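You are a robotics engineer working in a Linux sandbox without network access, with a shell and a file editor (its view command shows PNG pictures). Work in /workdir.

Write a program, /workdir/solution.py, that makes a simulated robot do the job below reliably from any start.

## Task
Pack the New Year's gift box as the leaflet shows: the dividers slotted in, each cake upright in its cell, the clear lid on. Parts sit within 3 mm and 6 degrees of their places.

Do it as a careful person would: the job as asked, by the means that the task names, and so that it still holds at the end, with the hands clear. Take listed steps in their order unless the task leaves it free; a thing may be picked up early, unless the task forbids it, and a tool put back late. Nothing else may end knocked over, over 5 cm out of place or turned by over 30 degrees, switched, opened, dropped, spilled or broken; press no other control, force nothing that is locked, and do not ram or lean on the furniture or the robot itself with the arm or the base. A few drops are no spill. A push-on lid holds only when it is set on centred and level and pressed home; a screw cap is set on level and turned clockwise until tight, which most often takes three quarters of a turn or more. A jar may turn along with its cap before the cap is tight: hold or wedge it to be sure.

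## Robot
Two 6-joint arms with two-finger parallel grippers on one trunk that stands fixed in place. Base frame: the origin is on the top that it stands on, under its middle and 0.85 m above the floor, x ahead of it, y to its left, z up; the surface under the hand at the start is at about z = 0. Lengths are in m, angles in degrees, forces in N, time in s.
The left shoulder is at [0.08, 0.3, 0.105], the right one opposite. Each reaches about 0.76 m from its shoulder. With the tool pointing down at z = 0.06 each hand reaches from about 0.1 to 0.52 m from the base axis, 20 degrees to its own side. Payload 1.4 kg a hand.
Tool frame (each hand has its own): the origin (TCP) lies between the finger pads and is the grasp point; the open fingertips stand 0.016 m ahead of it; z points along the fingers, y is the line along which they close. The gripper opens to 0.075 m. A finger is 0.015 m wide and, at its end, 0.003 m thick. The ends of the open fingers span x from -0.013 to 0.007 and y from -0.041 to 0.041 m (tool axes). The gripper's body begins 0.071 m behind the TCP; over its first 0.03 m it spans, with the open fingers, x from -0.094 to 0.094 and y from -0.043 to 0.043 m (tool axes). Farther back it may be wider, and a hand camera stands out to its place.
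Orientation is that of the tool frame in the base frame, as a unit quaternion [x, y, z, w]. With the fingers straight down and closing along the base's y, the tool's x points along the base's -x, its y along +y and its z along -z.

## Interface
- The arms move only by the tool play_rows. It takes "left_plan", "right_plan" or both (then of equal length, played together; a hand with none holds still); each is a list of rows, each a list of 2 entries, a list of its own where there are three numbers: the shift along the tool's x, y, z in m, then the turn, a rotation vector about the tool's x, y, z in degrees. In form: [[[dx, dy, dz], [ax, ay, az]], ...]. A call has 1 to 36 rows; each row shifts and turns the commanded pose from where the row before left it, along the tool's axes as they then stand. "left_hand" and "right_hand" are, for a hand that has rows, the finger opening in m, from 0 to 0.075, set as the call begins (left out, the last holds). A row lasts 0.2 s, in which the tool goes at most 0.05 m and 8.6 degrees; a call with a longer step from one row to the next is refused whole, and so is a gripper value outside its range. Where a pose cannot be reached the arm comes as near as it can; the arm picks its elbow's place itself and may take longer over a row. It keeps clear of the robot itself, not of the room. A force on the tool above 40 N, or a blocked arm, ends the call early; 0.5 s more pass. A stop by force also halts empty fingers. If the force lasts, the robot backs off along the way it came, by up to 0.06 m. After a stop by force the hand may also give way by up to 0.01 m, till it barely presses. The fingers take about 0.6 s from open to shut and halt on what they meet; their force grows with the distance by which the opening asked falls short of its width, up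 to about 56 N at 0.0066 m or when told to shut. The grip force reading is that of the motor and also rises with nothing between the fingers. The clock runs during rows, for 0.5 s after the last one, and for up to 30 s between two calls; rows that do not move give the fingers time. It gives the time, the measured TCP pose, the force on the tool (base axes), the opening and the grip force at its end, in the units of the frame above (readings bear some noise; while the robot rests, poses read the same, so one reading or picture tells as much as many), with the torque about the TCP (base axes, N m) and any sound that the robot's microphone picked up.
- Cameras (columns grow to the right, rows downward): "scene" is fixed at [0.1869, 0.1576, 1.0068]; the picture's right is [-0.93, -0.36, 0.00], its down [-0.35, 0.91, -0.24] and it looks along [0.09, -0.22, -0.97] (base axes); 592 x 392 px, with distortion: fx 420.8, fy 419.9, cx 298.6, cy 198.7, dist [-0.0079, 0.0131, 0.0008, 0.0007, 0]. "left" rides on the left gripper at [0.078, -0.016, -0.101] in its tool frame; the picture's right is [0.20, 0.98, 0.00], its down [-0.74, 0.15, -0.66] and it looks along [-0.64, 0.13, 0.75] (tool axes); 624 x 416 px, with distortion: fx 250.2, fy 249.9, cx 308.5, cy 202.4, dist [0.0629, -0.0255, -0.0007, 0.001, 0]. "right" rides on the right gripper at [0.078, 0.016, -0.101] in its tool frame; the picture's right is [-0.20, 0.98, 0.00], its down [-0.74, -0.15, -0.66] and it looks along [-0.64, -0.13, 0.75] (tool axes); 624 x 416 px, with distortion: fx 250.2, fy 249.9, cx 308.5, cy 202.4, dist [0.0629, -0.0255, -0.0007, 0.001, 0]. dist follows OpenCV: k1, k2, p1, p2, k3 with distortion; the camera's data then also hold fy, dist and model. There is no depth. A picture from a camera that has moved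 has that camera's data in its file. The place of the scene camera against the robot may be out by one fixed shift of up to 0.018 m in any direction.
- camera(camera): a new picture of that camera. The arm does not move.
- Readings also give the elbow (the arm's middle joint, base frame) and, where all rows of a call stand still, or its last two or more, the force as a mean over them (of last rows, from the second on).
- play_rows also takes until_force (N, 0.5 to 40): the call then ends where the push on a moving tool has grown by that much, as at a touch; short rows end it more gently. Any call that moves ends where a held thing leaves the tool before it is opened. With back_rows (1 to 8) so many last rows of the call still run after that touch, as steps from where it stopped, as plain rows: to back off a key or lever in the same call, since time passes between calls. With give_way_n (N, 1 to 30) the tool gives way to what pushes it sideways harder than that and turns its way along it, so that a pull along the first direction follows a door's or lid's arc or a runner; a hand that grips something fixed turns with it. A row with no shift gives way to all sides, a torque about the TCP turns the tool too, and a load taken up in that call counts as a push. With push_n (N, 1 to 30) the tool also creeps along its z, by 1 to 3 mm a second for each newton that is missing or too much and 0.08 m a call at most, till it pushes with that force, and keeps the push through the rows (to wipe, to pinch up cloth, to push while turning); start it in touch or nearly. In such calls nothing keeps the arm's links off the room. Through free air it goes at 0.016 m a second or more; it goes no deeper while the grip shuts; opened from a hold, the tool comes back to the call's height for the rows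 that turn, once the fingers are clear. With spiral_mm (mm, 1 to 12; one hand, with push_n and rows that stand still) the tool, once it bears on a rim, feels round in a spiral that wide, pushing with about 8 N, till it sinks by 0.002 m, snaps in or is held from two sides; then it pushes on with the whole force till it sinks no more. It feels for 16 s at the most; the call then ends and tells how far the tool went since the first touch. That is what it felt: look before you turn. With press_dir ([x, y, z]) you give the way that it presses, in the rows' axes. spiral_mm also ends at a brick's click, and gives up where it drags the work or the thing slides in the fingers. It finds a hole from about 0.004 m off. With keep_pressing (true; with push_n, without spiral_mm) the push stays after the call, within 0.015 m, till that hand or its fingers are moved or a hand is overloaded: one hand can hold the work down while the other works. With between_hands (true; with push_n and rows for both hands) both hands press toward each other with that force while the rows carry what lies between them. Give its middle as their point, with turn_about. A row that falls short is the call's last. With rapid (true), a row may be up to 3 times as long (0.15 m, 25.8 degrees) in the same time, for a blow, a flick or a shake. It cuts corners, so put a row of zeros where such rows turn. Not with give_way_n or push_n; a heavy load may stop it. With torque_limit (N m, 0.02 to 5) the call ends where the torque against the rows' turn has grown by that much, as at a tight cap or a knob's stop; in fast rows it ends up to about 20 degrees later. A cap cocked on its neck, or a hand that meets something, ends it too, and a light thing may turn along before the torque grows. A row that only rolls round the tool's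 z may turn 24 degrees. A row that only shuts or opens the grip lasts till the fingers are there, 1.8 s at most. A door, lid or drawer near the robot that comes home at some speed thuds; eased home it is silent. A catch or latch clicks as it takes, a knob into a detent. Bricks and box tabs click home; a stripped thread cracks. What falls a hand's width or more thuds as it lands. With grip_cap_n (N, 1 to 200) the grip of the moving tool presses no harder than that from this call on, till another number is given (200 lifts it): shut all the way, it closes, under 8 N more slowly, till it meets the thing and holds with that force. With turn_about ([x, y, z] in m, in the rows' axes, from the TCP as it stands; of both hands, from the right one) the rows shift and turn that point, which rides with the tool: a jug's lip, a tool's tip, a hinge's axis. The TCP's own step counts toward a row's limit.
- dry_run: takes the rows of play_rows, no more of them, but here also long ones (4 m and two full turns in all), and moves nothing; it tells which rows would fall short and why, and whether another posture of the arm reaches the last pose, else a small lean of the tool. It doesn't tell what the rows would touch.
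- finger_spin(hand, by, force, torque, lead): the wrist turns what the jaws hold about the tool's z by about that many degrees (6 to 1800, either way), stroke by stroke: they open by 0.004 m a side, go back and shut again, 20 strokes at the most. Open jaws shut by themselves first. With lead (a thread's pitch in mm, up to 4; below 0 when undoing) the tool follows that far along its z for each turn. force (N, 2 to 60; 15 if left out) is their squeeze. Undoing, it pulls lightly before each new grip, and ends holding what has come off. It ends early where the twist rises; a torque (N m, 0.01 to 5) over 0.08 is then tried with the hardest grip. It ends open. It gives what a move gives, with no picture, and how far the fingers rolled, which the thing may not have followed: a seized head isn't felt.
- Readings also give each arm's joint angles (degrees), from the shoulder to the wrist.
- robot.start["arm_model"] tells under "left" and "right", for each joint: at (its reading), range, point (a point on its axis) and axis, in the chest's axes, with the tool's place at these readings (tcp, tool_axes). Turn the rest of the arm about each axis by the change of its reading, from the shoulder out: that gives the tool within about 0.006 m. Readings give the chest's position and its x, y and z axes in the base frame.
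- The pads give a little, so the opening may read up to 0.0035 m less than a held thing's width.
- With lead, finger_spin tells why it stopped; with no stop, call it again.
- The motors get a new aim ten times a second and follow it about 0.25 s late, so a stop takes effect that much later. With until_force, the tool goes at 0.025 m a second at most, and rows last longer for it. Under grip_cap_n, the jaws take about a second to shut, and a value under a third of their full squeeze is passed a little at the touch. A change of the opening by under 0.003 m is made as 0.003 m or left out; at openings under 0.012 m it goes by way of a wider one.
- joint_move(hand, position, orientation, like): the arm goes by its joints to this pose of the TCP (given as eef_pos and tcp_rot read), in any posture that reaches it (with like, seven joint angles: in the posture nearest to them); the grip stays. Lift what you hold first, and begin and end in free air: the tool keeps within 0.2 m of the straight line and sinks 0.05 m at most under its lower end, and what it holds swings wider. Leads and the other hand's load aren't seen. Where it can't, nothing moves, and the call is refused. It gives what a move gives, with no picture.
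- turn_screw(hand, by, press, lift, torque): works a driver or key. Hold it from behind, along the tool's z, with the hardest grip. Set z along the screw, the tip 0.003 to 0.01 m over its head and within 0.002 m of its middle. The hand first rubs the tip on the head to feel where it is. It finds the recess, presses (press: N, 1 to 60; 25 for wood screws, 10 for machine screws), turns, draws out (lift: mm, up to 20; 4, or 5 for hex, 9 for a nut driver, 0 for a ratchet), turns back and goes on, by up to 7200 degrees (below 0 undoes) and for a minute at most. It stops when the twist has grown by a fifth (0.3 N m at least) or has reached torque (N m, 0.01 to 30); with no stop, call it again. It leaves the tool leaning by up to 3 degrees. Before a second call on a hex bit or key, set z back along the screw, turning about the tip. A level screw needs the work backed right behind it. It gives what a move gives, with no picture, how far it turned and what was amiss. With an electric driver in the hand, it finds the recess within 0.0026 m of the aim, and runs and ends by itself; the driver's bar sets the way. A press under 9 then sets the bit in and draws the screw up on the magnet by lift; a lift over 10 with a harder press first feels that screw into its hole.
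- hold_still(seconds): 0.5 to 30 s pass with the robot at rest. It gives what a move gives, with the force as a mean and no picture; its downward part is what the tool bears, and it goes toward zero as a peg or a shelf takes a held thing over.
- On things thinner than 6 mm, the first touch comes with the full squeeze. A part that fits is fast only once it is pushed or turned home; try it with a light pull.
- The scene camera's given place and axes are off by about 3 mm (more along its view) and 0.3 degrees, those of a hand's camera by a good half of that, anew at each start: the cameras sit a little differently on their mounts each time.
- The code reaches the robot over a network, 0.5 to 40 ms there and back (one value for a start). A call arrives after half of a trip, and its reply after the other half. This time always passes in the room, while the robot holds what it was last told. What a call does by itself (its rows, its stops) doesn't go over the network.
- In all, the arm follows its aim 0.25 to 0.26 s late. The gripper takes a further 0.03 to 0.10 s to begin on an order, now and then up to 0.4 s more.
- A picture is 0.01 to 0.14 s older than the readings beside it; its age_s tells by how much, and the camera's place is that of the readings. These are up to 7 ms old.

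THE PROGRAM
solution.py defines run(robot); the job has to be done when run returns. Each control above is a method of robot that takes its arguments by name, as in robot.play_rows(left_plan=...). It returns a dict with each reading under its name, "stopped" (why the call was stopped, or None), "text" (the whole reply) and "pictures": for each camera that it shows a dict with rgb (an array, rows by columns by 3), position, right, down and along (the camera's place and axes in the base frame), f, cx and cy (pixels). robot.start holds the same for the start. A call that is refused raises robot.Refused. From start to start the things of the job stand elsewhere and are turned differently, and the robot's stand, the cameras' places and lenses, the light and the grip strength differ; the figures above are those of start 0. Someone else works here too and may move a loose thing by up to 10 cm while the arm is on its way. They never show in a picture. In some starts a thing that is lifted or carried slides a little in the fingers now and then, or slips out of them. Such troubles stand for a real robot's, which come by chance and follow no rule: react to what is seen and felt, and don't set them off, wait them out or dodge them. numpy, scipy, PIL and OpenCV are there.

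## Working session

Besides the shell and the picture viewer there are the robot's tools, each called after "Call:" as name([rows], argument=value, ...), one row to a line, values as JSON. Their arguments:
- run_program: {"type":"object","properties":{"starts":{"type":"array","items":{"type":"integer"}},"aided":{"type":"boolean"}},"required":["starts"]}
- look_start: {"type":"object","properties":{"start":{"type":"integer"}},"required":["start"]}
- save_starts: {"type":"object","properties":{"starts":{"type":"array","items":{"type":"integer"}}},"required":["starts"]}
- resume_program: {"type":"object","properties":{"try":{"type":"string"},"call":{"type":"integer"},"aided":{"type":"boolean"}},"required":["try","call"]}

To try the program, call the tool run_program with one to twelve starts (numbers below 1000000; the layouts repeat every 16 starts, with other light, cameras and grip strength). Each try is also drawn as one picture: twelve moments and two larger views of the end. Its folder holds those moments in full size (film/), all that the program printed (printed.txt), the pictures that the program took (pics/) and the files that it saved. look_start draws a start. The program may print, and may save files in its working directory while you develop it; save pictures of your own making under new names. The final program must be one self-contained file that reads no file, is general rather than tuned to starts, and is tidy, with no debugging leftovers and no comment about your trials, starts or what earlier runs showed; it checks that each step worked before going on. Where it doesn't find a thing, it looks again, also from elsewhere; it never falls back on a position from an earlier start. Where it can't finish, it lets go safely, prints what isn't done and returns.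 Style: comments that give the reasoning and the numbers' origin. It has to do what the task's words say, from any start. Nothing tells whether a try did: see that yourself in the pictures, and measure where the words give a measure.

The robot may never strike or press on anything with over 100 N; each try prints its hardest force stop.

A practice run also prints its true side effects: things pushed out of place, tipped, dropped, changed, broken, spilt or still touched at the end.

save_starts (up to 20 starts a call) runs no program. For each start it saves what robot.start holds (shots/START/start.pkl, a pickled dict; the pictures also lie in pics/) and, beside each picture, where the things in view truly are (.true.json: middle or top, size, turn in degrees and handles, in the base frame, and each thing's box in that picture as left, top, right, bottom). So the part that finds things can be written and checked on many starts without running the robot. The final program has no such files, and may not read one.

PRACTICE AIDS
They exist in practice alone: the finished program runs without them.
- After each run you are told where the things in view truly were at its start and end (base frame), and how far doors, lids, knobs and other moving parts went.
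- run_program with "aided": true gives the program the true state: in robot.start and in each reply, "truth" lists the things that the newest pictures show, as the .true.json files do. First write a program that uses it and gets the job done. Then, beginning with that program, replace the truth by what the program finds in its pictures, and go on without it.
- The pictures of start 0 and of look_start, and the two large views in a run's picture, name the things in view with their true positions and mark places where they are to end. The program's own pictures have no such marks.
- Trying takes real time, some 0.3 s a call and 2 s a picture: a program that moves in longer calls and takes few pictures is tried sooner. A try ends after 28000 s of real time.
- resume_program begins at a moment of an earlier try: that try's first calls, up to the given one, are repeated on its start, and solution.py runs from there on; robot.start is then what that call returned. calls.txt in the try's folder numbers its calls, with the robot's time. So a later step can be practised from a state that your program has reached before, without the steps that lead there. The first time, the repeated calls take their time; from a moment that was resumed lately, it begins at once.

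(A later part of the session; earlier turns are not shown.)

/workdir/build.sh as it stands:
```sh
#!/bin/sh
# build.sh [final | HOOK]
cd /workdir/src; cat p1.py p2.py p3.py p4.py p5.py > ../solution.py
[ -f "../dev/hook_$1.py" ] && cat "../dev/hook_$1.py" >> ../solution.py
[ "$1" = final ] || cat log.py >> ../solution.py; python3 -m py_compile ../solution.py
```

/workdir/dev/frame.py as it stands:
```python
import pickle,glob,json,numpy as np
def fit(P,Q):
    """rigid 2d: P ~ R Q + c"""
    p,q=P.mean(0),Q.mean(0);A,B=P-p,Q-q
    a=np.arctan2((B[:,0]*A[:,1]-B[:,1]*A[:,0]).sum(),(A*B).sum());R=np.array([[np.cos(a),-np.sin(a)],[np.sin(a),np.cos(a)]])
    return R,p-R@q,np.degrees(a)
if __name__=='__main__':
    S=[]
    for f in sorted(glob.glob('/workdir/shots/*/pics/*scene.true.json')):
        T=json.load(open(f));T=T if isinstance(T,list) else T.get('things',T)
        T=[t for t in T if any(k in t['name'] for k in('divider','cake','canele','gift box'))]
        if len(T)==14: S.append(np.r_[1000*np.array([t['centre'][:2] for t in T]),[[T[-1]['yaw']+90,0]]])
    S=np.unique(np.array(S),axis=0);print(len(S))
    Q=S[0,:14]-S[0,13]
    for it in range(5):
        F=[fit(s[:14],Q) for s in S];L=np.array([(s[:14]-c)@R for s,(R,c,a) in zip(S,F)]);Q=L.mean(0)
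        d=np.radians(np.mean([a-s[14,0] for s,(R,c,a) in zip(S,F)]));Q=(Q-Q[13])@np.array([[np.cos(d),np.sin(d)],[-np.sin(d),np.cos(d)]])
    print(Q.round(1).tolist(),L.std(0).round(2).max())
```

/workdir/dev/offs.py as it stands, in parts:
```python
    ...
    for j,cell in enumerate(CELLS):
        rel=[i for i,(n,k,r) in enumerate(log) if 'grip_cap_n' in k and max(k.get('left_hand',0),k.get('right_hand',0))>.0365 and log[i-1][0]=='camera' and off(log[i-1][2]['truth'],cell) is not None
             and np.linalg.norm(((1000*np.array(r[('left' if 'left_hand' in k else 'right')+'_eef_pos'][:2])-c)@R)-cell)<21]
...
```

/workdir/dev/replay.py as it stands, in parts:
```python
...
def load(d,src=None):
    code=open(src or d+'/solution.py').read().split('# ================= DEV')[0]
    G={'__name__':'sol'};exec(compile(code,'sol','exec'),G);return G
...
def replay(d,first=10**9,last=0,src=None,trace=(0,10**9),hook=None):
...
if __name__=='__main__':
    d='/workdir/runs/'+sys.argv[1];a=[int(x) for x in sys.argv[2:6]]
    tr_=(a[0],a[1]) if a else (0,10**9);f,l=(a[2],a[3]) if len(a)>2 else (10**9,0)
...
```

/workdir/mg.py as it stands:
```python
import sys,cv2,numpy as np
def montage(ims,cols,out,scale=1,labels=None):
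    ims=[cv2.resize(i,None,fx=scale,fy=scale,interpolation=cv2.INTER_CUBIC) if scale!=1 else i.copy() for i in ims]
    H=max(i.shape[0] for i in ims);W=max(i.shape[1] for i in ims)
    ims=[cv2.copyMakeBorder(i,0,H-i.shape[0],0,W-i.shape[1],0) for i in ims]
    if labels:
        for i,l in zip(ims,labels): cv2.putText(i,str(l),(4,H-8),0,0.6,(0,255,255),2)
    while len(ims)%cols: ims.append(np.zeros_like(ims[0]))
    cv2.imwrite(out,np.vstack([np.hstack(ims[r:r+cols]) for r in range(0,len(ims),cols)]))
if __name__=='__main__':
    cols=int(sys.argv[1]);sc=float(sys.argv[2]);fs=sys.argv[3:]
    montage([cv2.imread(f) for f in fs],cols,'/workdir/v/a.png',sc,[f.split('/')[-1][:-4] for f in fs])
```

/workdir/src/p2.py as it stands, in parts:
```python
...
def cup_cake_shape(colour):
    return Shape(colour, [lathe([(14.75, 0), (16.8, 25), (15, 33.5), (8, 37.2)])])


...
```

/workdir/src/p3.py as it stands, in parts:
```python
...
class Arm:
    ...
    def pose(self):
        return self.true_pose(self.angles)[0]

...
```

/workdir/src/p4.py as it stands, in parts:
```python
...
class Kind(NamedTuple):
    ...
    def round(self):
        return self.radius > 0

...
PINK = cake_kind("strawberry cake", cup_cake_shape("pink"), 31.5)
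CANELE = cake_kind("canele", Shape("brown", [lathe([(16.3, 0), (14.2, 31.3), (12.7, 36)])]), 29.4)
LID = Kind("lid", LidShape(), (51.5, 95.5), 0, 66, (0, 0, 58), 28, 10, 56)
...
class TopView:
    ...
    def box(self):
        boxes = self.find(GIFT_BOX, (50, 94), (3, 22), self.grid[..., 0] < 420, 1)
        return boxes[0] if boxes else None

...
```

Call:
run_program(starts=[105,106,107,108,109,110,111,112], aided=true)

```text
start 105: the program ran to its end; ended at 585 s after 477 calls; force stops 0; side effects: none; picture: runs/031_start105/film.png
truly, at the start (base frame, m): long divider middle [0.478, -0.089, 0.025], turned -85.0 degrees; short divider middle [0.446, -0.092, 0.025], turned -85.0 degrees; short divider middle [0.414, -0.094, 0.025], turned -85.0 degrees; short divider middle [0.382, -0.097, 0.025], turned -85.0 degrees; green tea cake middle [0.241, 0.168, 0.03], turned 5.0 degrees; canele middle [0.364, 0.242, 0.03], turned 5.0 degrees; strawberry cake middle [0.53, -0.12, 0.03], turned 5.0 degrees; canele middle [0.3, 0.236, 0.03], turned 5.0 degrees; canele middle [0.369, 0.179, 0.03], turned 5.0 degrees; strawberry cake middle [0.236, 0.231, 0.03], turned 5.0 degrees; canele middle [0.305, 0.173, 0.03], turned 5.0 degrees; green tea cake middle [0.524, -0.04, 0.03], turned 5.0 degrees; gift box lid middle [0.48, 0.152, 0.044], turned -85.0 degrees; shop scale tare button middle [0.366, 0.378, 0.064], slid to -0.0 (shut 0.0, open 0.002); rusk pouch middle [0.386, -0.298, 0.011], turned -87.0 degrees; rusk pouch middle [0.395, -0.412, 0.011], turned -82.0 degrees
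truly, at the end (base frame, m): long divider middle [0.297, -0.09, 0.03], turned -85.0 degrees; short divider middle [0.3, -0.133, 0.03], turned -175.0 degrees; short divider middle [0.297, -0.09, 0.03], turned -175.0 degrees; short divider middle [0.293, -0.046, 0.03], turned -176.0 degrees; green tea cake middle [0.313, -0.021, 0.035], turned -11.0 degrees; canele middle [0.275, -0.112, 0.035], turned -74.0 degrees; strawberry cake middle [0.321, -0.109, 0.035], turned 20.0 degrees; canele middle [0.269, -0.025, 0.035], turned -40.0 degrees; canele middle [0.323, -0.153, 0.035], turned -35.0 degrees; strawberry cake middle [0.273, -0.068, 0.035], turned -61.0 degrees; canele middle [0.316, -0.066, 0.035], turned -24.0 degrees; green tea cake middle [0.281, -0.157, 0.035], turned 8.0 degrees; gift box lid middle [0.296, -0.09, 0.049], turned -86.0 degrees; shop scale tare button middle [0.366, 0.378, 0.064], slid to -0.0 (shut 0.0, open 0.002); rusk pouch middle [0.395, -0.412, 0.011], turned -82.0 degrees; rusk pouch middle [0.386, -0.298, 0.011], turned -87.0 degrees
truly, parts that move: shop scale tare button slides from 0 (shut) to 2 (open) mm: -0 at the start, -0 to -0 on the way, -0 at the end

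start 106: the program ran to its end; ended at 577 s after 472 calls; force stops 0; side effects: none; picture: runs/031_start106/film.png
truly, at the start (base frame, m): long divider middle [0.473, -0.108, 0.025], turned -87.0 degrees; short divider middle [0.441, -0.11, 0.025], turned -87.0 degrees; short divider middle [0.409, -0.111, 0.025], turned -87.0 degrees; short divider middle [0.377, -0.113, 0.025], turned -87.0 degrees; green tea cake middle [0.243, 0.156, 0.03], turned 3.0 degrees; canele middle [0.368, 0.226, 0.03], turned 3.0 degrees; strawberry cake middle [0.525, -0.14, 0.03], turned 3.0 degrees; canele middle [0.304, 0.222, 0.03], turned 3.0 degrees; canele middle [0.371, 0.163, 0.03], turned 3.0 degrees; strawberry cake middle [0.24, 0.219, 0.03], turned 3.0 degrees; canele middle [0.307, 0.159, 0.03], turned 3.0 degrees; green tea cake middle [0.52, -0.06, 0.03], turned 3.0 degrees; gift box lid middle [0.481, 0.133, 0.044], turned -87.0 degrees; shop scale tare button middle [0.373, 0.362, 0.064], slid to -0.0 (shut 0.0, open 0.002); rusk pouch middle [0.375, -0.314, 0.011], turned -89.0 degrees; rusk pouch middle [0.382, -0.428, 0.011], turned -84.0 degrees
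truly, at the end (base frame, m): long divider middle [0.291, -0.104, 0.03], turned -87.0 degrees; short divider middle [0.293, -0.148, 0.03], turned -177.0 degrees; short divider middle [0.291, -0.104, 0.03], turned -177.0 degrees; short divider middle [0.288, -0.06, 0.03], turned -176.0 degrees; green tea cake middle [0.31, -0.035, 0.035], turned -13.0 degrees; canele middle [0.271, -0.126, 0.035], turned -75.0 degrees; strawberry cake middle [0.314, -0.125, 0.035], turned 20.0 degrees; canele middle [0.266, -0.04, 0.035], turned -40.0 degrees; canele middle [0.317, -0.168, 0.035], turned -36.0 degrees; strawberry cake middle [0.268, -0.083, 0.035], turned -61.0 degrees; canele middle [0.311, -0.079, 0.035], turned -24.0 degrees; green tea cake middle [0.273, -0.171, 0.035], turned 8.0 degrees; gift box lid middle [0.291, -0.104, 0.049], turned -86.0 degrees; shop scale tare button middle [0.373, 0.362, 0.064], slid to -0.0 (shut 0.0, open 0.002); rusk pouch middle [0.382, -0.428, 0.011], turned -84.0 degrees; rusk pouch middle [0.375, -0.314, 0.011], turned -89.0 degrees
truly, parts that move: shop scale tare button slides from 0 (shut) to 2 (open) mm: -0 at the start, -0 to -0 on the way, -0 at the end

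start 107: the program ran to its end; ended at 577 s after 470 calls; force stops 0; side effects: none; picture: runs/031_start107/film.png
truly, at the start (base frame, m): long divider middle [0.47, -0.089, 0.025], turned -87.0 degrees; short divider middle [0.438, -0.091, 0.025], turned -87.0 degrees; short divider middle [0.406, -0.093, 0.025], turned -87.0 degrees; short divider middle [0.374, -0.095, 0.025], turned -87.0 degrees; green tea cake middle [0.24, 0.173, 0.03], turned 3.0 degrees; canele middle [0.364, 0.244, 0.03], turned 3.0 degrees; strawberry cake middle [0.522, -0.121, 0.03], turned 3.0 degrees; canele middle [0.3, 0.24, 0.03], turned 3.0 degrees; canele middle [0.368, 0.181, 0.03], turned 3.0 degrees; strawberry cake middle [0.236, 0.236, 0.03], turned 3.0 degrees; canele middle [0.304, 0.177, 0.03], turned 3.0 degrees; green tea cake middle [0.517, -0.042, 0.03], turned 3.0 degrees; gift box lid middle [0.478, 0.151, 0.044], turned -87.0 degrees; shop scale tare button middle [0.369, 0.38, 0.064], slid to -0.0 (shut 0.0, open 0.002); rusk pouch middle [0.373, -0.296, 0.011], turned -89.0 degrees; rusk pouch middle [0.38, -0.41, 0.011], turned -84.0 degrees
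truly, at the end (base frame, m): long divider middle [0.288, -0.087, 0.03], turned -87.0 degrees; short divider middle [0.29, -0.131, 0.03], turned -177.0 degrees; short divider middle [0.288, -0.087, 0.03], turned -177.0 degrees; short divider middle [0.286, -0.043, 0.03], turned -177.0 degrees; green tea cake middle [0.307, -0.019, 0.035], turned -12.0 degrees; canele middle [0.269, -0.108, 0.035], turned -75.0 degrees; strawberry cake middle [0.312, -0.107, 0.035], turned 20.0 degrees; canele middle [0.263, -0.022, 0.035], turned -40.0 degrees; canele middle [0.314, -0.151, 0.035], turned -36.0 degrees; strawberry cake middle [0.265, -0.066, 0.035], turned -61.0 degrees; canele middle [0.309, -0.062, 0.035], turned -24.0 degrees; green tea cake middle [0.271, -0.154, 0.035], turned 8.0 degrees; gift box lid middle [0.289, -0.086, 0.049], turned -86.0 degrees; shop scale tare button middle [0.369, 0.38, 0.064], slid to -0.0 (shut 0.0, open 0.002); rusk pouch middle [0.373, -0.296, 0.011], turned -89.0 degrees; rusk pouch middle [0.38, -0.41, 0.011], turned -84.0 degrees
truly, parts that move: shop scale tare button slides from 0 (shut) to 2 (open) mm: -0 at the start, -0 to -0 on the way, -0 at the end

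start 108: the program ran to its end; ended at 576 s after 473 calls; force stops 0; side effects: none; picture: runs/031_start108/film.png
truly, at the start (base frame, m): long divider middle [0.439, -0.189, 0.025], turned -97.0 degrees; short divider middle [0.407, -0.185, 0.025], turned -97.0 degrees; short divider middle [0.375, -0.181, 0.025], turned -97.0 degrees; short divider middle [0.344, -0.177, 0.025], turned -97.0 degrees; green tea cake middle [0.262, 0.112, 0.03], turned -7.0 degrees; canele middle [0.397, 0.158, 0.03], turned -7.0 degrees; strawberry cake middle [0.484, -0.23, 0.03], turned -7.0 degrees; canele middle [0.334, 0.166, 0.03], turned -7.0 degrees; canele middle [0.389, 0.096, 0.03], turned -7.0 degrees; strawberry cake middle [0.27, 0.175, 0.03], turned -7.0 degrees; canele middle [0.326, 0.104, 0.03], turned -7.0 degrees; green tea cake middle [0.494, -0.151, 0.03], turned -7.0 degrees; gift box lid middle [0.492, 0.046, 0.044], turned -97.0 degrees; shop scale tare button middle [0.428, 0.291, 0.064], slid to -0.0 (shut 0.0, open 0.002); rusk pouch middle [0.305, -0.374, 0.011], turned -99.0 degrees; shop scale middle [0.578, 0.332, 0.21], turned -97.0 degrees
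truly, at the end (base frame, m): long divider middle [0.261, -0.151, 0.03], turned -97.0 degrees; short divider middle [0.255, -0.195, 0.03], turned 172.0 degrees; short divider middle [0.26, -0.152, 0.03], turned 173.0 degrees; short divider middle [0.266, -0.108, 0.03], turned 172.0 degrees; green tea cake middle [0.291, -0.088, 0.035], turned -25.0 degrees; canele middle [0.236, -0.17, 0.035], turned -80.0 degrees; strawberry cake middle [0.279, -0.178, 0.035], turned 14.0 degrees; canele middle [0.248, -0.082, 0.035], turned -47.0 degrees; canele middle [0.273, -0.22, 0.035], turned -37.0 degrees; strawberry cake middle [0.241, -0.127, 0.035], turned -25.0 degrees; canele middle [0.283, -0.133, 0.035], turned -29.0 degrees; green tea cake middle [0.231, -0.214, 0.035], turned -25.0 degrees; gift box lid middle [0.262, -0.151, 0.049], turned -98.0 degrees; rusk pouch middle [0.305, -0.374, 0.011], turned -99.0 degrees; rusk pouch middle [0.29, -0.487, 0.011], turned -94.0 degrees; shop scale tare button middle [0.428, 0.291, 0.064], slid to -0.0 (shut 0.0, open 0.002)
truly, parts that move: shop scale tare button slides from 0 (shut) to 2 (open) mm: -0 at the start, -0 to -0 on the way, -0 at the end
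318 take no 9

start 109: the program ran to its end; ended at 567 s after 476 calls; force stops 0; side effects: none; picture: runs/031_start109/film.png
truly, at the start (base frame, m): long divider middle [0.442, -0.18, 0.025], turned -97.0 degrees; short divider middle [0.41, -0.176, 0.025], turned -97.0 degrees; short divider middle [0.379, -0.172, 0.025], turned -97.0 degrees; short divider middle [0.347, -0.168, 0.025], turned -97.0 degrees; green tea cake middle [0.264, 0.121, 0.03], turned -7.0 degrees; canele middle [0.399, 0.167, 0.03], turned -7.0 degrees; strawberry cake middle [0.487, -0.221, 0.03], turned -7.0 degrees; canele middle [0.336, 0.176, 0.03], turned -7.0 degrees; canele middle [0.391, 0.105, 0.03], turned -7.0 degrees; strawberry cake middle [0.272, 0.184, 0.03], turned -7.0 degrees; canele middle [0.328, 0.113, 0.03], turned -7.0 degrees; green tea cake middle [0.497, -0.141, 0.03], turned -7.0 degrees; gift box lid middle [0.494, 0.056, 0.044], turned -97.0 degrees; shop scale tare button middle [0.43, 0.301, 0.064], slid to -0.0 (shut 0.0, open 0.002); rusk pouch middle [0.309, -0.365, 0.011], turned -99.0 degrees; shop scale middle [0.58, 0.342, 0.21], turned -97.0 degrees
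truly, at the end (base frame, m): long divider middle [0.265, -0.143, 0.03], turned -97.0 degrees; short divider middle [0.259, -0.187, 0.03], turned 173.0 degrees; short divider middle [0.265, -0.143, 0.03], turned 173.0 degrees; short divider middle [0.271, -0.1, 0.03], turned 173.0 degrees; green tea cake middle [0.295, -0.078, 0.035], turned -25.0 degrees; canele middle [0.241, -0.162, 0.035], turned -80.0 degrees; strawberry cake middle [0.283, -0.167, 0.035], turned 13.0 degrees; canele middle [0.251, -0.075, 0.035], turned -46.0 degrees; canele middle [0.277, -0.212, 0.035], turned -35.0 degrees; strawberry cake middle [0.245, -0.117, 0.035], turned -47.0 degrees; canele middle [0.29, -0.123, 0.035], turned -35.0 degrees; green tea cake middle [0.235, -0.206, 0.035], turned -23.0 degrees; gift box lid middle [0.264, -0.141, 0.049], turned -97.0 degrees; rusk pouch middle [0.309, -0.365, 0.011], turned -99.0 degrees; rusk pouch middle [0.295, -0.478, 0.011], turned -94.0 degrees; shop scale tare button middle [0.43, 0.301, 0.064], slid to -0.0 (shut 0.0, open 0.002)
truly, parts that move: shop scale tare button slides from 0 (shut) to 2 (open) mm: -0 at the start, -0 to -0 on the way, -0 at the end

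start 110: the program ran to its end; ended at 575 s after 490 calls; force stops 0; side effects: none; picture: runs/031_start110/film.png
truly, at the start (base frame, m): long divider middle [0.471, -0.063, 0.025], turned -83.0 degrees; short divider middle [0.439, -0.067, 0.025], turned -83.0 degrees; short divider middle [0.407, -0.071, 0.025], turned -83.0 degrees; short divider middle [0.375, -0.074, 0.025], turned -83.0 degrees; green tea cake middle [0.227, 0.187, 0.03], turned 7.0 degrees; canele middle [0.347, 0.264, 0.03], turned 7.0 degrees; strawberry cake middle [0.524, -0.092, 0.03], turned 7.0 degrees; canele middle [0.283, 0.256, 0.03], turned 7.0 degrees; canele middle [0.354, 0.201, 0.03], turned 7.0 degrees; strawberry cake middle [0.22, 0.249, 0.03], turned 7.0 degrees; canele middle [0.29, 0.194, 0.03], turned 7.0 degrees; green tea cake middle [0.515, -0.013, 0.03], turned 7.0 degrees; gift box lid middle [0.465, 0.178, 0.044], turned -83.0 degrees; rusk pouch middle [0.385, -0.275, 0.011], turned -85.0 degrees; shop scale tare button middle [0.345, 0.4, 0.064], slid to -0.0 (shut 0.0, open 0.002); rusk pouch middle [0.398, -0.388, 0.011], turned -80.0 degrees
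truly, at the end (base frame, m): long divider middle [0.289, -0.069, 0.03], turned -84.0 degrees; short divider middle [0.295, -0.113, 0.03], turned 6.0 degrees; short divider middle [0.289, -0.07, 0.03], turned -174.0 degrees; short divider middle [0.284, -0.026, 0.03], turned -173.0 degrees; green tea cake middle [0.304, -0.001, 0.035], turned -11.0 degrees; canele middle [0.269, -0.091, 0.035], turned -50.0 degrees; strawberry cake middle [0.313, -0.089, 0.035], turned 22.0 degrees; canele middle [0.261, -0.007, 0.035], turned -40.0 degrees; canele middle [0.317, -0.133, 0.035], turned -35.0 degrees; strawberry cake middle [0.264, -0.048, 0.035], turned -62.0 degrees; canele middle [0.307, -0.044, 0.035], turned -24.0 degrees; green tea cake middle [0.275, -0.138, 0.035], turned 11.0 degrees; gift box lid middle [0.289, -0.07, 0.049], turned -83.0 degrees; rusk pouch middle [0.398, -0.388, 0.011], turned -80.0 degrees; rusk pouch middle [0.385, -0.275, 0.011], turned -85.0 degrees; shop scale middle [0.481, 0.476, 0.21], turned -83.0 degrees
truly, parts that move: shop scale tare button slides from 0 (shut) to 2 (open) mm: -0 at the start, -0 to -0 on the way, -0 at the end

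start 111: the program ran to its end; ended at 605 s after 506 calls; force stops 0; side effects: none; picture: runs/031_start111/film.png
truly, at the start (base frame, m): long divider middle [0.476, -0.084, 0.025], turned -86.0 degrees; short divider middle [0.444, -0.087, 0.025], turned -86.0 degrees; short divider middle [0.412, -0.089, 0.025], turned -86.0 degrees; short divider middle [0.38, -0.092, 0.025], turned -86.0 degrees; green tea cake middle [0.241, 0.174, 0.03], turned 4.0 degrees; canele middle [0.363, 0.247, 0.03], turned 4.0 degrees; strawberry cake middle [0.528, -0.115, 0.03], turned 4.0 degrees; canele middle [0.3, 0.242, 0.03], turned 4.0 degrees; canele middle [0.368, 0.184, 0.03], turned 4.0 degrees; strawberry cake middle [0.236, 0.237, 0.03], turned 4.0 degrees; canele middle [0.304, 0.179, 0.03], turned 4.0 degrees; green tea cake middle [0.522, -0.035, 0.03], turned 4.0 degrees; gift box lid middle [0.479, 0.157, 0.044], turned -86.0 degrees; shop scale tare button middle [0.366, 0.384, 0.064], slid to -0.0 (shut 0.0, open 0.002); rusk pouch middle [0.383, -0.292, 0.011], turned -88.0 degrees; rusk pouch middle [0.392, -0.406, 0.011], turned -83.0 degrees
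truly, at the end (base frame, m): long divider middle [0.294, -0.084, 0.03], turned -86.0 degrees; short divider middle [0.297, -0.128, 0.03], turned -175.0 degrees; short divider middle [0.294, -0.084, 0.03], turned -175.0 degrees; short divider middle [0.29, -0.04, 0.03], turned -176.0 degrees; green tea cake middle [0.311, -0.016, 0.035], turned -12.0 degrees; canele middle [0.274, -0.107, 0.035], turned -49.0 degrees; strawberry cake middle [0.317, -0.105, 0.035], turned 20.0 degrees; canele middle [0.267, -0.02, 0.035], turned -40.0 degrees; canele middle [0.321, -0.148, 0.035], turned -35.0 degrees; strawberry cake middle [0.27, -0.064, 0.035], turned -62.0 degrees; canele middle [0.314, -0.06, 0.035], turned -24.0 degrees; green tea cake middle [0.277, -0.151, 0.035], turned 10.0 degrees; gift box lid middle [0.293, -0.083, 0.049], turned -86.0 degrees; shop scale tare button middle [0.366, 0.384, 0.064], slid to -0.0 (shut 0.0, open 0.002); rusk pouch middle [0.392, -0.406, 0.011], turned -83.0 degrees; rusk pouch middle [0.383, -0.292, 0.011], turned -88.0 degrees
truly, parts that move: shop scale tare button slides from 0 (shut) to 2 (open) mm: -0 at the start, -0 to -0 on the way, -0 at the end
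397 sits no 10

start 112: the program ran to its end; ended at 589 s after 488 calls; force stops 0; side effects: none; picture: runs/031_start112/film.png
truly, at the start (base frame, m): long divider middle [0.434, -0.23, 0.025], turned -101.0 degrees; short divider middle [0.403, -0.224, 0.025], turned -101.0 degrees; short divider middle [0.371, -0.218, 0.025], turned -101.0 degrees; short divider middle [0.34, -0.211, 0.025], turned -101.0 degrees; green tea cake middle [0.278, 0.082, 0.03], turned -11.0 degrees; canele middle [0.416, 0.119, 0.03], turned -11.0 degrees; strawberry cake middle [0.476, -0.274, 0.03], turned -11.0 degrees; canele middle [0.353, 0.132, 0.03], turned -11.0 degrees; canele middle [0.404, 0.057, 0.03], turned -11.0 degrees; strawberry cake middle [0.29, 0.144, 0.03], turned -11.0 degrees; canele middle [0.341, 0.07, 0.03], turned -11.0 degrees; green tea cake middle [0.492, -0.196, 0.03], turned -11.0 degrees; gift box lid middle [0.503, 0.001, 0.044], turned -101.0 degrees; shop scale tare button middle [0.456, 0.25, 0.064], slid to -0.0 (shut 0.0, open 0.002); rusk pouch middle [0.288, -0.405, 0.011], turned -103.0 degrees; gift box middle [0.261, -0.18, 0.025], turned -101.0 degrees
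truly, at the end (base frame, m): long divider middle [0.26, -0.18, 0.03], turned -101.0 degrees; short divider middle [0.252, -0.224, 0.03], turned 169.0 degrees; short divider middle [0.259, -0.181, 0.03], turned 169.0 degrees; short divider middle [0.268, -0.138, 0.03], turned 169.0 degrees; green tea cake middle [0.293, -0.12, 0.035], turned -34.0 degrees; canele middle [0.234, -0.199, 0.035], turned -80.0 degrees; strawberry cake middle [0.277, -0.206, 0.035], turned 7.0 degrees; canele middle [0.251, -0.11, 0.035], turned -47.0 degrees; canele middle [0.267, -0.249, 0.035], turned -70.0 degrees; strawberry cake middle [0.242, -0.155, 0.035], turned -37.0 degrees; canele middle [0.284, -0.165, 0.035], turned -34.0 degrees; green tea cake middle [0.226, -0.24, 0.035], turned -32.0 degrees; gift box lid middle [0.261, -0.181, 0.049], turned -101.0 degrees; rusk pouch middle [0.288, -0.405, 0.011], turned -103.0 degrees; rusk pouch middle [0.266, -0.518, 0.011], turned -98.0 degrees; gift box middle [0.26, -0.181, 0.025], turned -101.0 degrees
truly, parts that move: shop scale tare button slides from 0 (shut) to 2 (open) mm: -0 at the start, -0 to -0 on the way, -0 at the end; sample drawer slides from 0 (shut) to 360 (open) mm: 0 at the start, 0 to 0 on the way, 0 at the end
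134 take no 4
```

```bash
cd /workdir; python3 dev/check.py 031; python3 dev/offs.py 031; python3 dev/replay.py 031_start111 378 398 | cut -c1-150; df -h . | tail -1
```

```text
031_start105 477 OK  l0.0 s0.2 s0.0 s1.2 g1.3 g0.7 s1.0 s2.0 c1.0 c1.9 c1.2 c2.7 L1.0
031_start106 472 OK  l0.0 s0.7 s0.0 s0.3 g2.0 g0.5 s0.2 s0.2 c2.0 c1.0 c0.9 c1.4 L0.0
031_start107 470 OK  l1.0 s1.0 s1.0 s1.1 g0.5 g1.8 s0.9 s0.8 c0.9 c0.6 c0.9 c2.1 L1.0
031_start108 473 OK  l1.0 s1.2 s1.0 s0.6 g2.0 g1.0 s1.4 s1.3 c2.9 c0.7 c1.6 c0.7 L1.4
031_start109 476 OK  l0.0 s0.9 s0.0 s0.7 g2.2 g0.2 s1.3 s1.7 c1.0 c2.0 c0.3 c0.5 L2.2
031_start110 490 OK  l0.0 s0.9 s1.0 s1.4 g0.1 g1.4 s0.5 s1.6 c1.8 c1.0 c1.5 c2.2 L1.0
031_start111 506 OK  l0.0 s0.2 s0.0 s0.9 g0.9 g1.1 s1.3 s0.2 c0.2 c0.7 c0.7 c0.8 L1.4
031_start112 488 OK  l1.0 s0.4 s1.0 s0.4 g1.3 g1.6 s0.9 s0.6 c2.3 c2.2 c2.0 c0.6 L1.0
378 go l z76 miss [0.9 0.8 1.9 -0 0.3 -0 ]
379 load True box [-21.3 -21.6 18.7 0.4 0.2 -67.2] held [9.4 -0.1 43.6] T [-21.8 -20.2 19 ] tilt 1 80/95 27/37 28/38
380 go l z63 miss [2.2 -0.3 2.3 0.2 0.5 0.1]
380 > aim left 
381 load False box [-23.5 -20.8 4.3 -0.2 0.4 -67.3] held [9.4 -0.1 43.6] T [-23.7 -19 5 ] tilt 0 76/83 10/15 10/16
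386 go l z63 miss [-3.5 0.1 -1.1 -0.1 -0.5 0.1]
387 load True box [-20.2 -25.2 8.9 0.2 -0.5 -67.2] held [9.5 -0.1 43.7] T [-21.1 -23.2 9 ] tilt 1 72/80 24/31 22/30
389 load True box [-21.9 -20.9 8.2 -0.1 0.4 -67.2] held [9.7 -0.2 43.7] T [-21.8 -19.2 9 ] tilt 0 76/85 18/22 16/18
391 fingers (37.3,) 37.3 0.1
392 go l z94 miss [0.8 -0.1 0.9 0 -0 -0 ]
392 > sits left 
393 thing True [-21.2 -19.5 5.1 0 0 -67.2] T [-21.8 -19.2 5 ] tilt 0 87/93 33/39
394 go l z113 miss [-2.4 0 -3.5 -0 -0.6 -0.1]
395 thing True [-21.2 -19.5 5.1 0 0 -67.2] T [-21.8 -19.2 5 ] tilt 0 91/98 48/55
396 go l z137 miss [-0.6 -0.1 -1.9 0 -0.4 -0 ]
397 thing True [-21.4 -19.3 5.1 0 0 -67.2] T [-21.8 -19.2 5 ] tilt 0 82/89 44/51
397 < sits False
397 > survey canele
397 > park right
397 > park left
398 go l z151 miss [0.6 2.3 0.7 -0.3 0.6 0.5]
/dev/vda        252G  3.1G   79G   4% //workdir/dev/offs.py:31: RuntimeWarning: Mean of empty slice.
  A=np.array(ALL);print(len(A),'mean',A.mean(0),'sd',A.std(0),'end norm p50/90/max',np.percentile(np.linalg.norm(A[:,4:],axis=1),[50,90,100]),'release sd',(A[:,2:4]-A[:,:2]).std(0),'later sd',(A[:,4:]-A[:,2:4]).std(0))
numpy/_core/_methods.py:144: RuntimeWarning: invalid value encountered in scalar divide
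  ret = ret.dtype.type(ret / rcount)
numpy/_core/_methods.py:222: RuntimeWarning: Degrees of freedom <= 0 for slice
  ret = _var(a, axis=axis, dtype=dtype, out=out, ddof=ddof,
numpy/_core/_methods.py:180: RuntimeWarning: invalid value encountered in divide
  arrmean = um.true_divide(arrmean, div, out=arrmean,
numpy/_core/_methods.py:214: RuntimeWarning: invalid value encountered in scalar divide
  ret = ret.dtype.type(ret / rcount)
Traceback (most recent call last):
  File "/workdir/dev/offs.py", line 31, in <module>
    A=np.array(ALL);print(len(A),'mean',A.mean(0),'sd',A.std(0),'end norm p50/90/max',np.percentile(np.linalg.norm(A[:,4:],axis=1),[50,90,100]),'release sd',(A[:,2:4]-A[:,:2]).std(0),'later sd',(A[:,4:]-A[:,2:4]).std(0))
                                                                                                                   ~^^^^^^
IndexError: too many indices for array: array is 1-dimensional, but 2 were indexed
```

```bash
cd /workdir && sed -i "s/>.0365 and log\[i-1\]\[0\]=='camera' and/>.0355 and i+2<len(log) and log[i+2][0]=='camera' and/" dev/offs.py && python3 dev/offs.py 031 v | cut -c1-110
```

```text
031_start105
   163 l held [-0.4  0.2] z1 tilt 1 free [-0.3  1.2] end [-0.3  1.2] 1.3 
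   198 l held [-1.1  0.1] z3 tilt 0 free [-1.1  0.1] end [-1.1  0.1] 1.1 
   249 r held [ 0.3  0.9] z1 tilt 1 free [ 0.3  0.9] end [ 0.3  0.9] 0.9 
   283 l held [-1.4 -0.1] z2 tilt 0 free [-1.3  0.8] end [-1.3  0.8] 1.6 
   329 l held [-0.5  0.9] z0 tilt 0 free [-0.5  0.9] end [-0.5  0.9] 1.0 
   358 l held [-0.2  0.7] z1 tilt 0 free [-0.1  1.7] end [-0.1  1.7] 1.7 
   398 l held [-1.7  1.7] z2 tilt 1 free [-1.7  1.7] end [-1.7  1.7] 2.4 
   437 r held [ 0.5  0.3] z0 tilt 1 free [ 0.5  0.3] end [ 0.5  0.3] 0.6 
031_start106
   165 l held [ 0.8  0.8] z2 tilt 1 free [ 0.8  1.8] end [ 0.8  1.8] 2.0 
   194 l held [-0.6  1.8] z3 tilt 0 free [-0.6  1.8] end [-0.6  1.8] 1.9 
   231 r held [-0.2 -0.3] z1 tilt 1 free [-0.2 -0.3] end [-0.2 -0.3] 0.3 
   268 l held [ 0.4  0.6] z0 tilt 0 free [ 0.4  0.6] end [ 0.4  0.6] 0.7 
   315 l held [-0.4 -1.7] z2 tilt 0 free [ 0.6 -0.7] end [ 0.6 -0.7] 0.9 
   348 l held [ 0.2  0.2] z1 tilt 0 free [ 0.2  0.2] end [ 0.2  0.2] 0.3 
   394 l held [ 0.8  1.1] z3 tilt 1 free [ 0.8  1.1] end [ 0.8  1.1] 1.4 
   431 r held [ 0.3  0.1] z0 tilt 1 free [ 0.3  0.1] end [ 0.3  0.1] 0.3 
031_start107
   169 l held [-0.1  0.4] z1 tilt 0 free [-0.1  0.4] end [ 0.9  0.4] 1.0 
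   198 l held [ 0.4  1.3] z4 tilt 0 free [ 0.4  1.3] end [ 0.4  1.3] 1.4 
   244 r held [-0.2  0.3] z1 tilt 0 free [-0.2  0.3] end [ 0.8  0.2] 0.8 
   277 l held [ 0.2  1.2] z4 tilt 1 free [ 0.2  1.2] end [ 0.2  0.2] 0.2 
   323 l held [ 0.8 -0.0] z2 tilt 1 free [ 0.8 -0.0] end [ 0.8 -0.0] 0.8 
   356 l held [ 0.2 -0.1] z3 tilt 0 free [ 0.2 -0.1] end [ 0.2 -0.1] 0.3 
   392 l held [ 0.7  0.8] z2 tilt 1 free [ 1.8  1.8] end [ 1.8  1.8] 2.5 
   431 r held [ 1.1 -0.3] z0 tilt 0 free [ 1.1 -0.3] end [ 1.1 -0.3] 1.1 
031_start108
   171 l held [-1.5  1.1] z0 tilt 0 free [-1.5  1.1] end [-0.5  1.2] 1.3 
   200 r held [-2.5 -1.4] z4 tilt 1 free [-2.6 -0.5] end [-2.6 -0.5] 2.6 
   237 r held [-0.9 -0.6] z2 tilt 1 free [-0.7 -1.6] end [-0.7 -1.6] 1.8 
   272 r held [-1.1 -1.0] z0 tilt 1 free [-1.2 -0.0] end [-1.2 -0.0] 1.2 
   310 l held [-0.9  1.5] z0 tilt 1 free [-0.9  1.5] end [ 0.1  1.6] 1.6 
   357 r held [-0.9 -0.9] z2 tilt 1 free [-1.0  0.1] end [-1.0  0.1] 1.0 
   393 l held [-0.4  0.8] z3 tilt 1 free [-0.4  0.8] end [-0.4  0.8] 0.9 
   426 r held [ 0.3  0.5] z0 tilt 0 free [ 0.3  0.5] end [ 0.3  0.5] 0.6 
031_start109
   158 l held [-0.3  1.5] z3 tilt 1 free [-0.4  2.5] end [-0.4  2.5] 2.5 
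   193 l held [ 0.3  1.2] z4 tilt 1 free [ 0.3  1.2] end [ 0.3  1.2] 1.2 
   224 r held [-1.1  0.7] z1 tilt 0 free [-1.1  0.7] end [-1.1  0.7] 1.3 
   257 r held [-1.4 -0.7] z1 tilt 0 free [-1.4 -0.7] end [-1.4 -0.7] 1.6 
   309 l held [-0.5 -0.1] z3 tilt 1 free [-0.5 -0.1] end [-0.5 -0.1] 0.5 
   345 l held [-1.1  1.5] z0 tilt 0 free [-1.1  1.5] end [-1.1  1.5] 1.8 
   400 l held [-0.4  0.2] z1 tilt 1 free [ 0.6  0.3] end [ 0.6  0.3] 0.7 
   437 r held [ 0.2 -0.1] z0 tilt 0 free [ 0.2 -0.1] end [ 0.2 -0.1] 0.2 
031_start110
   165 l held [-0.4  0.4] z2 tilt 0 free [-0.4  0.4] end [ 0.6  0.3] 0.6 
   194 l held [-1.3  1.2] z3 tilt 0 free [-1.3  1.2] end [-1.3  1.2] 1.8 
   235 r held [-0.4 -0.2] z2 tilt 0 free [-0.4 -0.2] end [-0.4 -0.2] 0.4 
   266 l held [-1.4 -0.3] z2 tilt 0 free [-1.4 -0.3] end [-1.4 -0.3] 1.4 
   307 l held [ 0.2 -0.7] z3 tilt 1 free [ 1.2 -0.8] end [ 1.2 -0.8] 1.4 
   353 l held [-0.6  1.1] z0 tilt 1 free [-0.5  2.1] end [-0.5  2.1] 2.2 
   402 l held [-0.5  1.8] z3 tilt 1 free [-0.4  2.8] end [-0.4  2.8] 2.8 
   445 r held [ 0.3 -0.6] z0 tilt 0 free [ 0.3 -0.6] end [ 0.3 -0.6] 0.6 
031_start111
   167 l held [-0.7  0.5] z2 tilt 1 free [ 0.3  0.4] end [ 0.3  0.4] 0.5 
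   196 l held [-0.2  0.3] z4 tilt 0 free [-0.2  0.3] end [-0.2  0.3] 0.4 
   237 r held [-0.6  0.2] z0 tilt 1 free [-0.7 -0.7] end [-0.7 -0.7] 1.0 
   272 l held [-1.1  0.1] z2 tilt 0 free [-0.1  0.1] end [-0.1  0.1] 0.1 
   314 l held [ 0.1 -0.1] z3 tilt 1 free [ 0.1 -0.1] end [ 0.1 -0.1] 0.1 
   350 l held [-0.4 -0.2] z2 tilt 0 free [-0.4 -0.2] end [-0.4 -0.2] 0.4 
   424 r held [ 0.2 -0.4] z1 tilt 0 free [ 0.3  0.6] end [ 0.3  0.6] 0.7 
   467 r held [-0.2  0.5] z1 tilt 0 free [-0.2  0.5] end [-0.2  0.5] 0.6 
031_start112
   171 r held [-2.3 -0.9] z4 tilt 0 free [-1.5  0.3] end [-1.5  0.3] 1.5 
   204 r held [-2.5 -1.8] z4 tilt 1 free [-2.5 -1.8] end [-1.5 -1.6] 2.2 
   241 r held [-0.3  0.9] z0 tilt 0 free [-0.3  0.9] end [-0.3  0.9] 0.9 
   280 r held [-1.7  0.7] z0 tilt 1 free [-1.7  0.7] end [-1.7  0.7] 1.9 
   367 r held [-1.6 -0.2] z1 tilt 1 free [-0.6  0.0] end [-0.6  0.0] 0.6 
   444 r held [-0.7  1.3] z2 tilt 1 free [ 0.3  1.5] end [ 0.3  1.5] 1.6 
62 mean [-0.5  0.3 -0.3  0.5 -0.2  0.5] sd [ 0.8  0.8  0.9  0.9  0.8  0.9] end norm p50/90/max [ 1.0  2.1  2.8
```

```bash
cd /workdir && cat > dev/acc.py <<'E'
"""acc.py RUN... : estimates against truth at the last held look and at the sits looks -> v/acc/RUN.pkl"""
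import sys;sys.path.insert(0,'/workdir/dev')
from replay import *
import io,contextlib
os.makedirs('/workdir/v/acc',exist_ok=True)
def collect(run):
    out=[]
    def hook(G,R,S):
        J=G['Job'];inv=G['inverse']
        def note(j,arm,what,kind,P,ok):
            out.append(dict(n=R.n,what=what,kind=kind.name,side=arm.side,est=inv(j.box.pose)@P,tool=inv(j.box.pose)@arm.pose,cam=inv(j.box.pose)@arm.camera,ok=ok,truth=R.truth,step=len(j.packed),sits=S.get('sits',0),opening=arm.opening))
        f,g,h=J.follow,J.follow_load,J.sits
        def follow(j,arm,t,d): r=f(j,arm,t,d);note(j,arm,'free',t.kind,t.pose,r);return r
        def fl(j,arm): r=g(j,arm);note(j,arm,'held',j.load.kind,arm.pose@j.held,r);return r
        def sits(j,*a): S['sits']=1;r=h(j,*a);S['sits']=0;return r
        J.follow,J.follow_load,J.sits=follow,fl,sits
    with contextlib.redirect_stdout(io.StringIO()): replay('/workdir/runs/'+run,trace=(0,0),hook=hook,src=os.environ.get('SRC'))
    pickle.dump(out,open(f'/workdir/v/acc/{run}.pkl','wb'))
for r in sys.argv[1:]: collect(r)
E
time (python3 dev/acc.py 031_start10{5,6,7,8} & python3 dev/acc.py 031_start109 031_start11{0,1,2}; wait)
cat > dev/acc2.py <<'E'
import sys,pickle,glob;sys.path.insert(0,'/workdir/dev')
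from frame import *
np.set_printoptions(precision=2,suppress=True,sign=' ',floatmode='fixed',linewidth=200)
exec([l for l in open('/workdir/dev/offs.py') if l.startswith('Q=')][0])
rows=[]
for f in sorted(sum([glob.glob(f'/workdir/v/acc/{a}*') for a in sys.argv[1:]],[])):
    run=f.split('/')[-1][:-4];s,log=pickle.load(open(f'/workdir/runs/{run}/log.pkl','rb'))
    T=[t for t in s['truth'] if any(k in t['name'] for k in('divider','cake','canele','gift box lid'))]
    if len(T)!=13: continue
    R,c,a=fit(1000*np.array([t['centre'][:2] for t in T]),Q);a=np.radians(a-.3);R=np.array([[np.cos(a),-np.sin(a)],[np.sin(a),np.cos(a)]])
    loc=lambda t:(1000*np.array(t['centre'][:2])-c)@R
    L=pickle.load(open(f,'rb'));L=[r for r in L if 4<=r['step']<12]
    b=np.mean([loc(t) for r in L for t in r['truth'] if t['name']=='gift box'],0)
    D=np.array([loc(t) for r in L for t in r['truth'] if 'divider' in t['name']]);D[:,1]-=44*np.round(D[:,1]/44)
    o=(b+D.mean(0))/2
    def tr(r):
        C=[np.r_[loc(t)-o,1000*t['centre'][2]-30] for t in r['truth'] if t['name']==r['kind']]
        return min(C,key=lambda x:np.linalg.norm(x-r['est'][:3,3]))
    for i,r in enumerate(L):
        if r['sits'] and not L[i-1]['sits'] and L[i-1]['what']=='held':
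            h=L[i-1];fw=-h['tool'][:2,0];fw/=np.linalg.norm(fw);M=np.array([[fw[0],fw[1],0],[-fw[1],fw[0],0],[0,0,1]])
            cell=np.r_[44*np.round((r['est'][:2,3]-22)/44)+22,5];lean=np.degrees(np.arccos(-h['tool'][2,2]))
            mid=h['est'][:3,3]+19*(h['est'][:3,2]-(0,0,1))
            rows.append(dict(run=run,n=r['n'],side=r['side'],kind=r['kind'][0],lean=lean,far=cell[0]>0,aim=M@(h['est'][:3,3]-cell),herr=M@(mid-tr(h)),rel=M@(tr(r)-tr(h)),serr=M@(r['est'][:3,3]-tr(r)),end=M@(tr(r)-cell),seen=M@(r['est'][:3,3]-cell)))
def show(name,sel):
    X=[r for r in rows if sel(r)]
    if X: print('%-8s%3d'%(name,len(X)),*['%s %s±%s'%(k,np.mean([r[k] for r in X],0).round(1).tolist(),np.std([r[k] for r in X],0).round(1).tolist()) for k in('aim','herr','rel','serr','end')])
show('all',lambda r:1)
for s in('left','right'): show(s,lambda r:r['side']==s)
for k in 'gsc': show(k,lambda r:r['kind']==k)
for a,b in((0,4),(4,12),(12,40)): show(f'lean{a}',lambda r:a<=r['lean']<b)
for k in(0,1): show(f'far{k}',lambda r:r['far']==k)
print(np.percentile([np.linalg.norm(r['end'][:2]) for r in rows],[50,90,100]))
for r in rows:
    if np.linalg.norm(r['end'][:2])>2: print(r['run'][-3:],r['n'],r['side'][0],r['kind'],'%.0f'%r['lean'],*[f'{k} {r[k].round(1).tolist()}' for k in('aim','herr','rel','seen','end')])
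E
python3 dev/acc2.py 031
```

```text
all      65 aim [-0.2, 0.1, 1.7]±[0.6, 0.5, 1.0] herr [0.5, -0.0, 0.0]±[0.7, 0.5, 0.8] rel [0.0, 0.2, -1.7]±[0.5, 0.5, 1.4] serr [0.6, -0.2, 0.1]±[0.6, 0.4, 0.1] end [-0.6, 0.3, 0.0]±[1.0, 0.7, 0.0]
left     40 aim [-0.2, 0.1, 1.8]±[0.6, 0.5, 1.0] herr [0.6, 0.0, -0.3]±[0.6, 0.6, 0.6] rel [-0.1, 0.3, -2.1]±[0.3, 0.5, 1.3] serr [0.6, -0.2, 0.1]±[0.6, 0.4, 0.1] end [-0.8, 0.3, 0.0]±[0.9, 0.7, 0.0]
right    25 aim [-0.2, 0.1, 1.5]±[0.5, 0.6, 0.9] herr [0.4, -0.2, 0.5]±[0.9, 0.4, 0.9] rel [0.2, 0.0, -1.0]±[0.6, 0.4, 1.3] serr [0.6, -0.1, 0.2]±[0.6, 0.3, 0.1] end [-0.3, 0.3, 0.0]±[1.0, 0.7, 0.0]
g        16 aim [-0.3, 0.1, 1.7]±[0.5, 0.5, 0.8] herr [0.1, -0.1, 0.6]±[0.7, 0.5, 0.9] rel [0.0, 0.3, -1.1]±[0.5, 0.5, 1.3] serr [0.7, -0.1, 0.2]±[0.4, 0.3, 0.1] end [-0.2, 0.4, 0.0]±[0.8, 0.8, 0.0]
s        16 aim [-0.1, 0.2, 1.4]±[0.6, 0.5, 0.8] herr [0.5, 0.0, 0.3]±[0.6, 0.4, 0.5] rel [0.0, 0.0, -1.1]±[0.6, 0.4, 0.9] serr [0.6, -0.2, 0.1]±[0.4, 0.3, 0.1] end [-0.5, 0.2, 0.0]±[0.8, 0.5, 0.0]
c        33 aim [-0.2, 0.0, 1.8]±[0.6, 0.6, 1.1] herr [0.7, -0.1, -0.4]±[0.7, 0.6, 0.7] rel [0.1, 0.3, -2.3]±[0.4, 0.4, 1.4] serr [0.5, -0.2, 0.1]±[0.7, 0.5, 0.1] end [-0.8, 0.4, 0.0]±[1.1, 0.8, 0.0]
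lean0     2 aim [0.2, 0.4, 1.6]±[0.1, 0.5, 0.8] herr [0.1, 0.3, -0.4]±[0.5, 0.3, 0.2] rel [1.0, 0.4, -2.0]±[0.4, 0.4, 1.0] serr [-0.3, 0.1, 0.2]±[0.0, 0.4, 0.1] end [1.1, 0.4, 0.0]±[0.3, 0.1, 0.0]
lean4    12 aim [0.1, 0.3, 1.5]±[0.6, 0.4, 1.0] herr [0.6, 0.2, -0.3]±[0.4, 0.5, 0.5] rel [0.0, 0.5, -1.8]±[0.6, 0.6, 1.2] serr [0.5, -0.2, 0.1]±[0.2, 0.4, 0.1] end [-0.4, 0.6, 0.0]±[0.8, 0.6, 0.0]
lean12   51 aim [-0.3, 0.0, 1.8]±[0.6, 0.5, 1.0] herr [0.5, -0.1, 0.1]±[0.8, 0.5, 0.9] rel [0.0, 0.1, -1.7]±[0.4, 0.4, 1.4] serr [0.6, -0.1, 0.1]±[0.6, 0.4, 0.1] end [-0.7, 0.3, 0.0]±[1.0, 0.7, 0.0]
far0     33 aim [-0.0, 0.1, 1.5]±[0.6, 0.5, 0.9] herr [0.5, -0.0, 0.1]±[0.7, 0.6, 0.8] rel [0.1, 0.2, -1.4]±[0.4, 0.4, 1.2] serr [0.6, -0.2, 0.1]±[0.5, 0.4, 0.2] end [-0.4, 0.3, 0.0]±[1.1, 0.7, 0.0]
far1     32 aim [-0.3, 0.1, 1.9]±[0.6, 0.5, 1.0] herr [0.6, -0.1, -0.1]±[0.7, 0.5, 0.8] rel [-0.0, 0.2, -2.0]±[0.5, 0.5, 1.4] serr [0.6, -0.1, 0.1]±[0.7, 0.4, 0.1] end [-0.9, 0.3, 0.0]±[0.8, 0.7, 0.0]
[ 1.03  2.20  3.01]
105 400 l c 23 aim [-0.6, -0.8, 2.0] herr [1.7, 0.1, -0.0] rel [0.0, 0.0, -2.0] seen [-1.0, -0.7, -0.1] end [-2.3, -0.8, 0.0]
106 167 l g 7 aim [-0.6, 0.7, 2.1] herr [0.4, 0.1, 0.1] rel [-0.2, 1.4, -2.0] seen [-0.6, 1.3, 0.0] end [-1.0, 1.8, 0.0]
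107 394 l c 24 aim [-0.6, 1.1, 2.2] herr [-0.2, -0.0, -0.8] rel [-0.5, 1.3, -3.0] seen [0.1, 1.4, 0.1] end [-0.8, 2.4, 0.0]
108 202 r c 24 aim [-0.8, 0.1, 2.9] herr [1.7, -0.6, -1.1] rel [0.6, 0.8, -4.0] seen [-1.2, 1.2, 0.2] end [-1.9, 1.3, 0.0]
109 160 l g 15 aim [-0.5, 1.0, 2.5] herr [0.8, 0.3, -0.5] rel [-0.8, 0.6, -3.0] seen [-0.8, 1.6, 0.1] end [-2.0, 1.2, 0.0]
110 355 l s 8 aim [-0.0, 0.1, 0.4] herr [1.1, 0.6, 0.4] rel [-0.9, 0.5, 0.0] seen [-1.3, -0.4, 0.1] end [-2.0, 0.2, 0.0]
110 404 l c 16 aim [-0.7, -0.0, 1.8] herr [1.1, -0.0, -1.2] rel [-0.9, 0.5, -3.0] seen [-1.7, 0.6, -0.0] end [-2.6, 0.5, 0.0]
111 393 l c 16 aim [-1.0, 0.5, 3.2] herr [1.4, -1.1, -0.8] rel [0.0, 0.0, -4.0] seen [-1.9, 1.7, 0.1] end [-2.3, 1.6, 0.0]
112 206 r c 16 aim [-0.9, 0.2, 2.3] herr [2.2, -0.1, -1.7] rel [0.0, 0.0, -4.0] seen [-0.6, -0.4, 0.1] end [-3.0, 0.3, 0.0]
112 326 l c 16 aim [-0.2, 0.5, 0.8] herr [1.8, -0.1, -0.2] rel [0.0, 0.0, -1.0] seen [-1.1, 0.3, 0.1] end [-2.0, 0.6, 0.0]
real	2m52.407s
user	5m25.630s
sys	0m11.439s
```

```bash
cd /workdir && sed -i 's/(15, 33.5), (8, 37.2)/(15, 33.9), (8, 37.6)/' src/p2.py && sed -i 's/(14.2, 31.3), (12.7, 36)/(14.2, 31.8), (12.7, 36.5)/' src/p4.py && ./build.sh && export SRC=/workdir/solution.py && (python3 dev/acc.py 031_start10{5,6,7,8} & python3 dev/acc.py 031_start109 031_start11{0,1,2}; wait); python3 dev/acc2.py 031 | head -12 | sed 's/aim.*herr/herr/; s/rel .*serr/serr/; s/ end.*//'
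```

```text
all      13 herr [1.2, -0.2, -1.0]±[0.7, 0.5, 0.7] serr [0.7, -0.2, -0.0]±[0.5, 0.4, 0.0]
left      8 herr [1.0, -0.1, -0.9]±[0.4, 0.5, 0.5] serr [0.8, -0.2, -0.0]±[0.4, 0.4, 0.0]
right     5 herr [1.4, -0.4, -1.1]±[1.0, 0.3, 1.0] serr [0.5, -0.3, 0.0]±[0.7, 0.3, 0.0]
g         6 herr [0.9, -0.2, -0.7]±[0.5, 0.4, 0.3] serr [0.5, -0.2, -0.0]±[0.4, 0.3, 0.1]
s         2 herr [0.3, -0.2, -0.2]±[0.1, 0.1, 0.2] serr [0.3, -0.3, 0.0]±[0.4, 0.4, 0.1]
c         5 herr [1.8, -0.3, -1.7]±[0.5, 0.6, 0.6] serr [1.1, -0.2, 0.0]±[0.5, 0.4, 0.0]
lean4     4 herr [0.8, -0.3, -0.7]±[0.5, 0.3, 0.2] serr [0.4, -0.4, -0.0]±[0.3, 0.2, 0.1]
lean12    9 herr [1.3, -0.2, -1.1]±[0.7, 0.5, 0.8] serr [0.9, -0.1, 0.0]±[0.6, 0.4, 0.0]
far1     13 herr [1.2, -0.2, -1.0]±[0.7, 0.5, 0.7] serr [0.7, -0.2, -0.0]±[0.5, 0.4, 0.0]
[ 1.61  2.30  2.94]
106 167 l g 7 herr [0.7, 0.1, -0.5] rel [-0.2, 1.4, -2.0] seen [-0.9, 1.2, -0.0]
108 202 r c 24 herr [2.2, -0.7, -1.8] rel [0.6, 0.8, -4.0] seen [-1.7, 1.2, 0.0]
```

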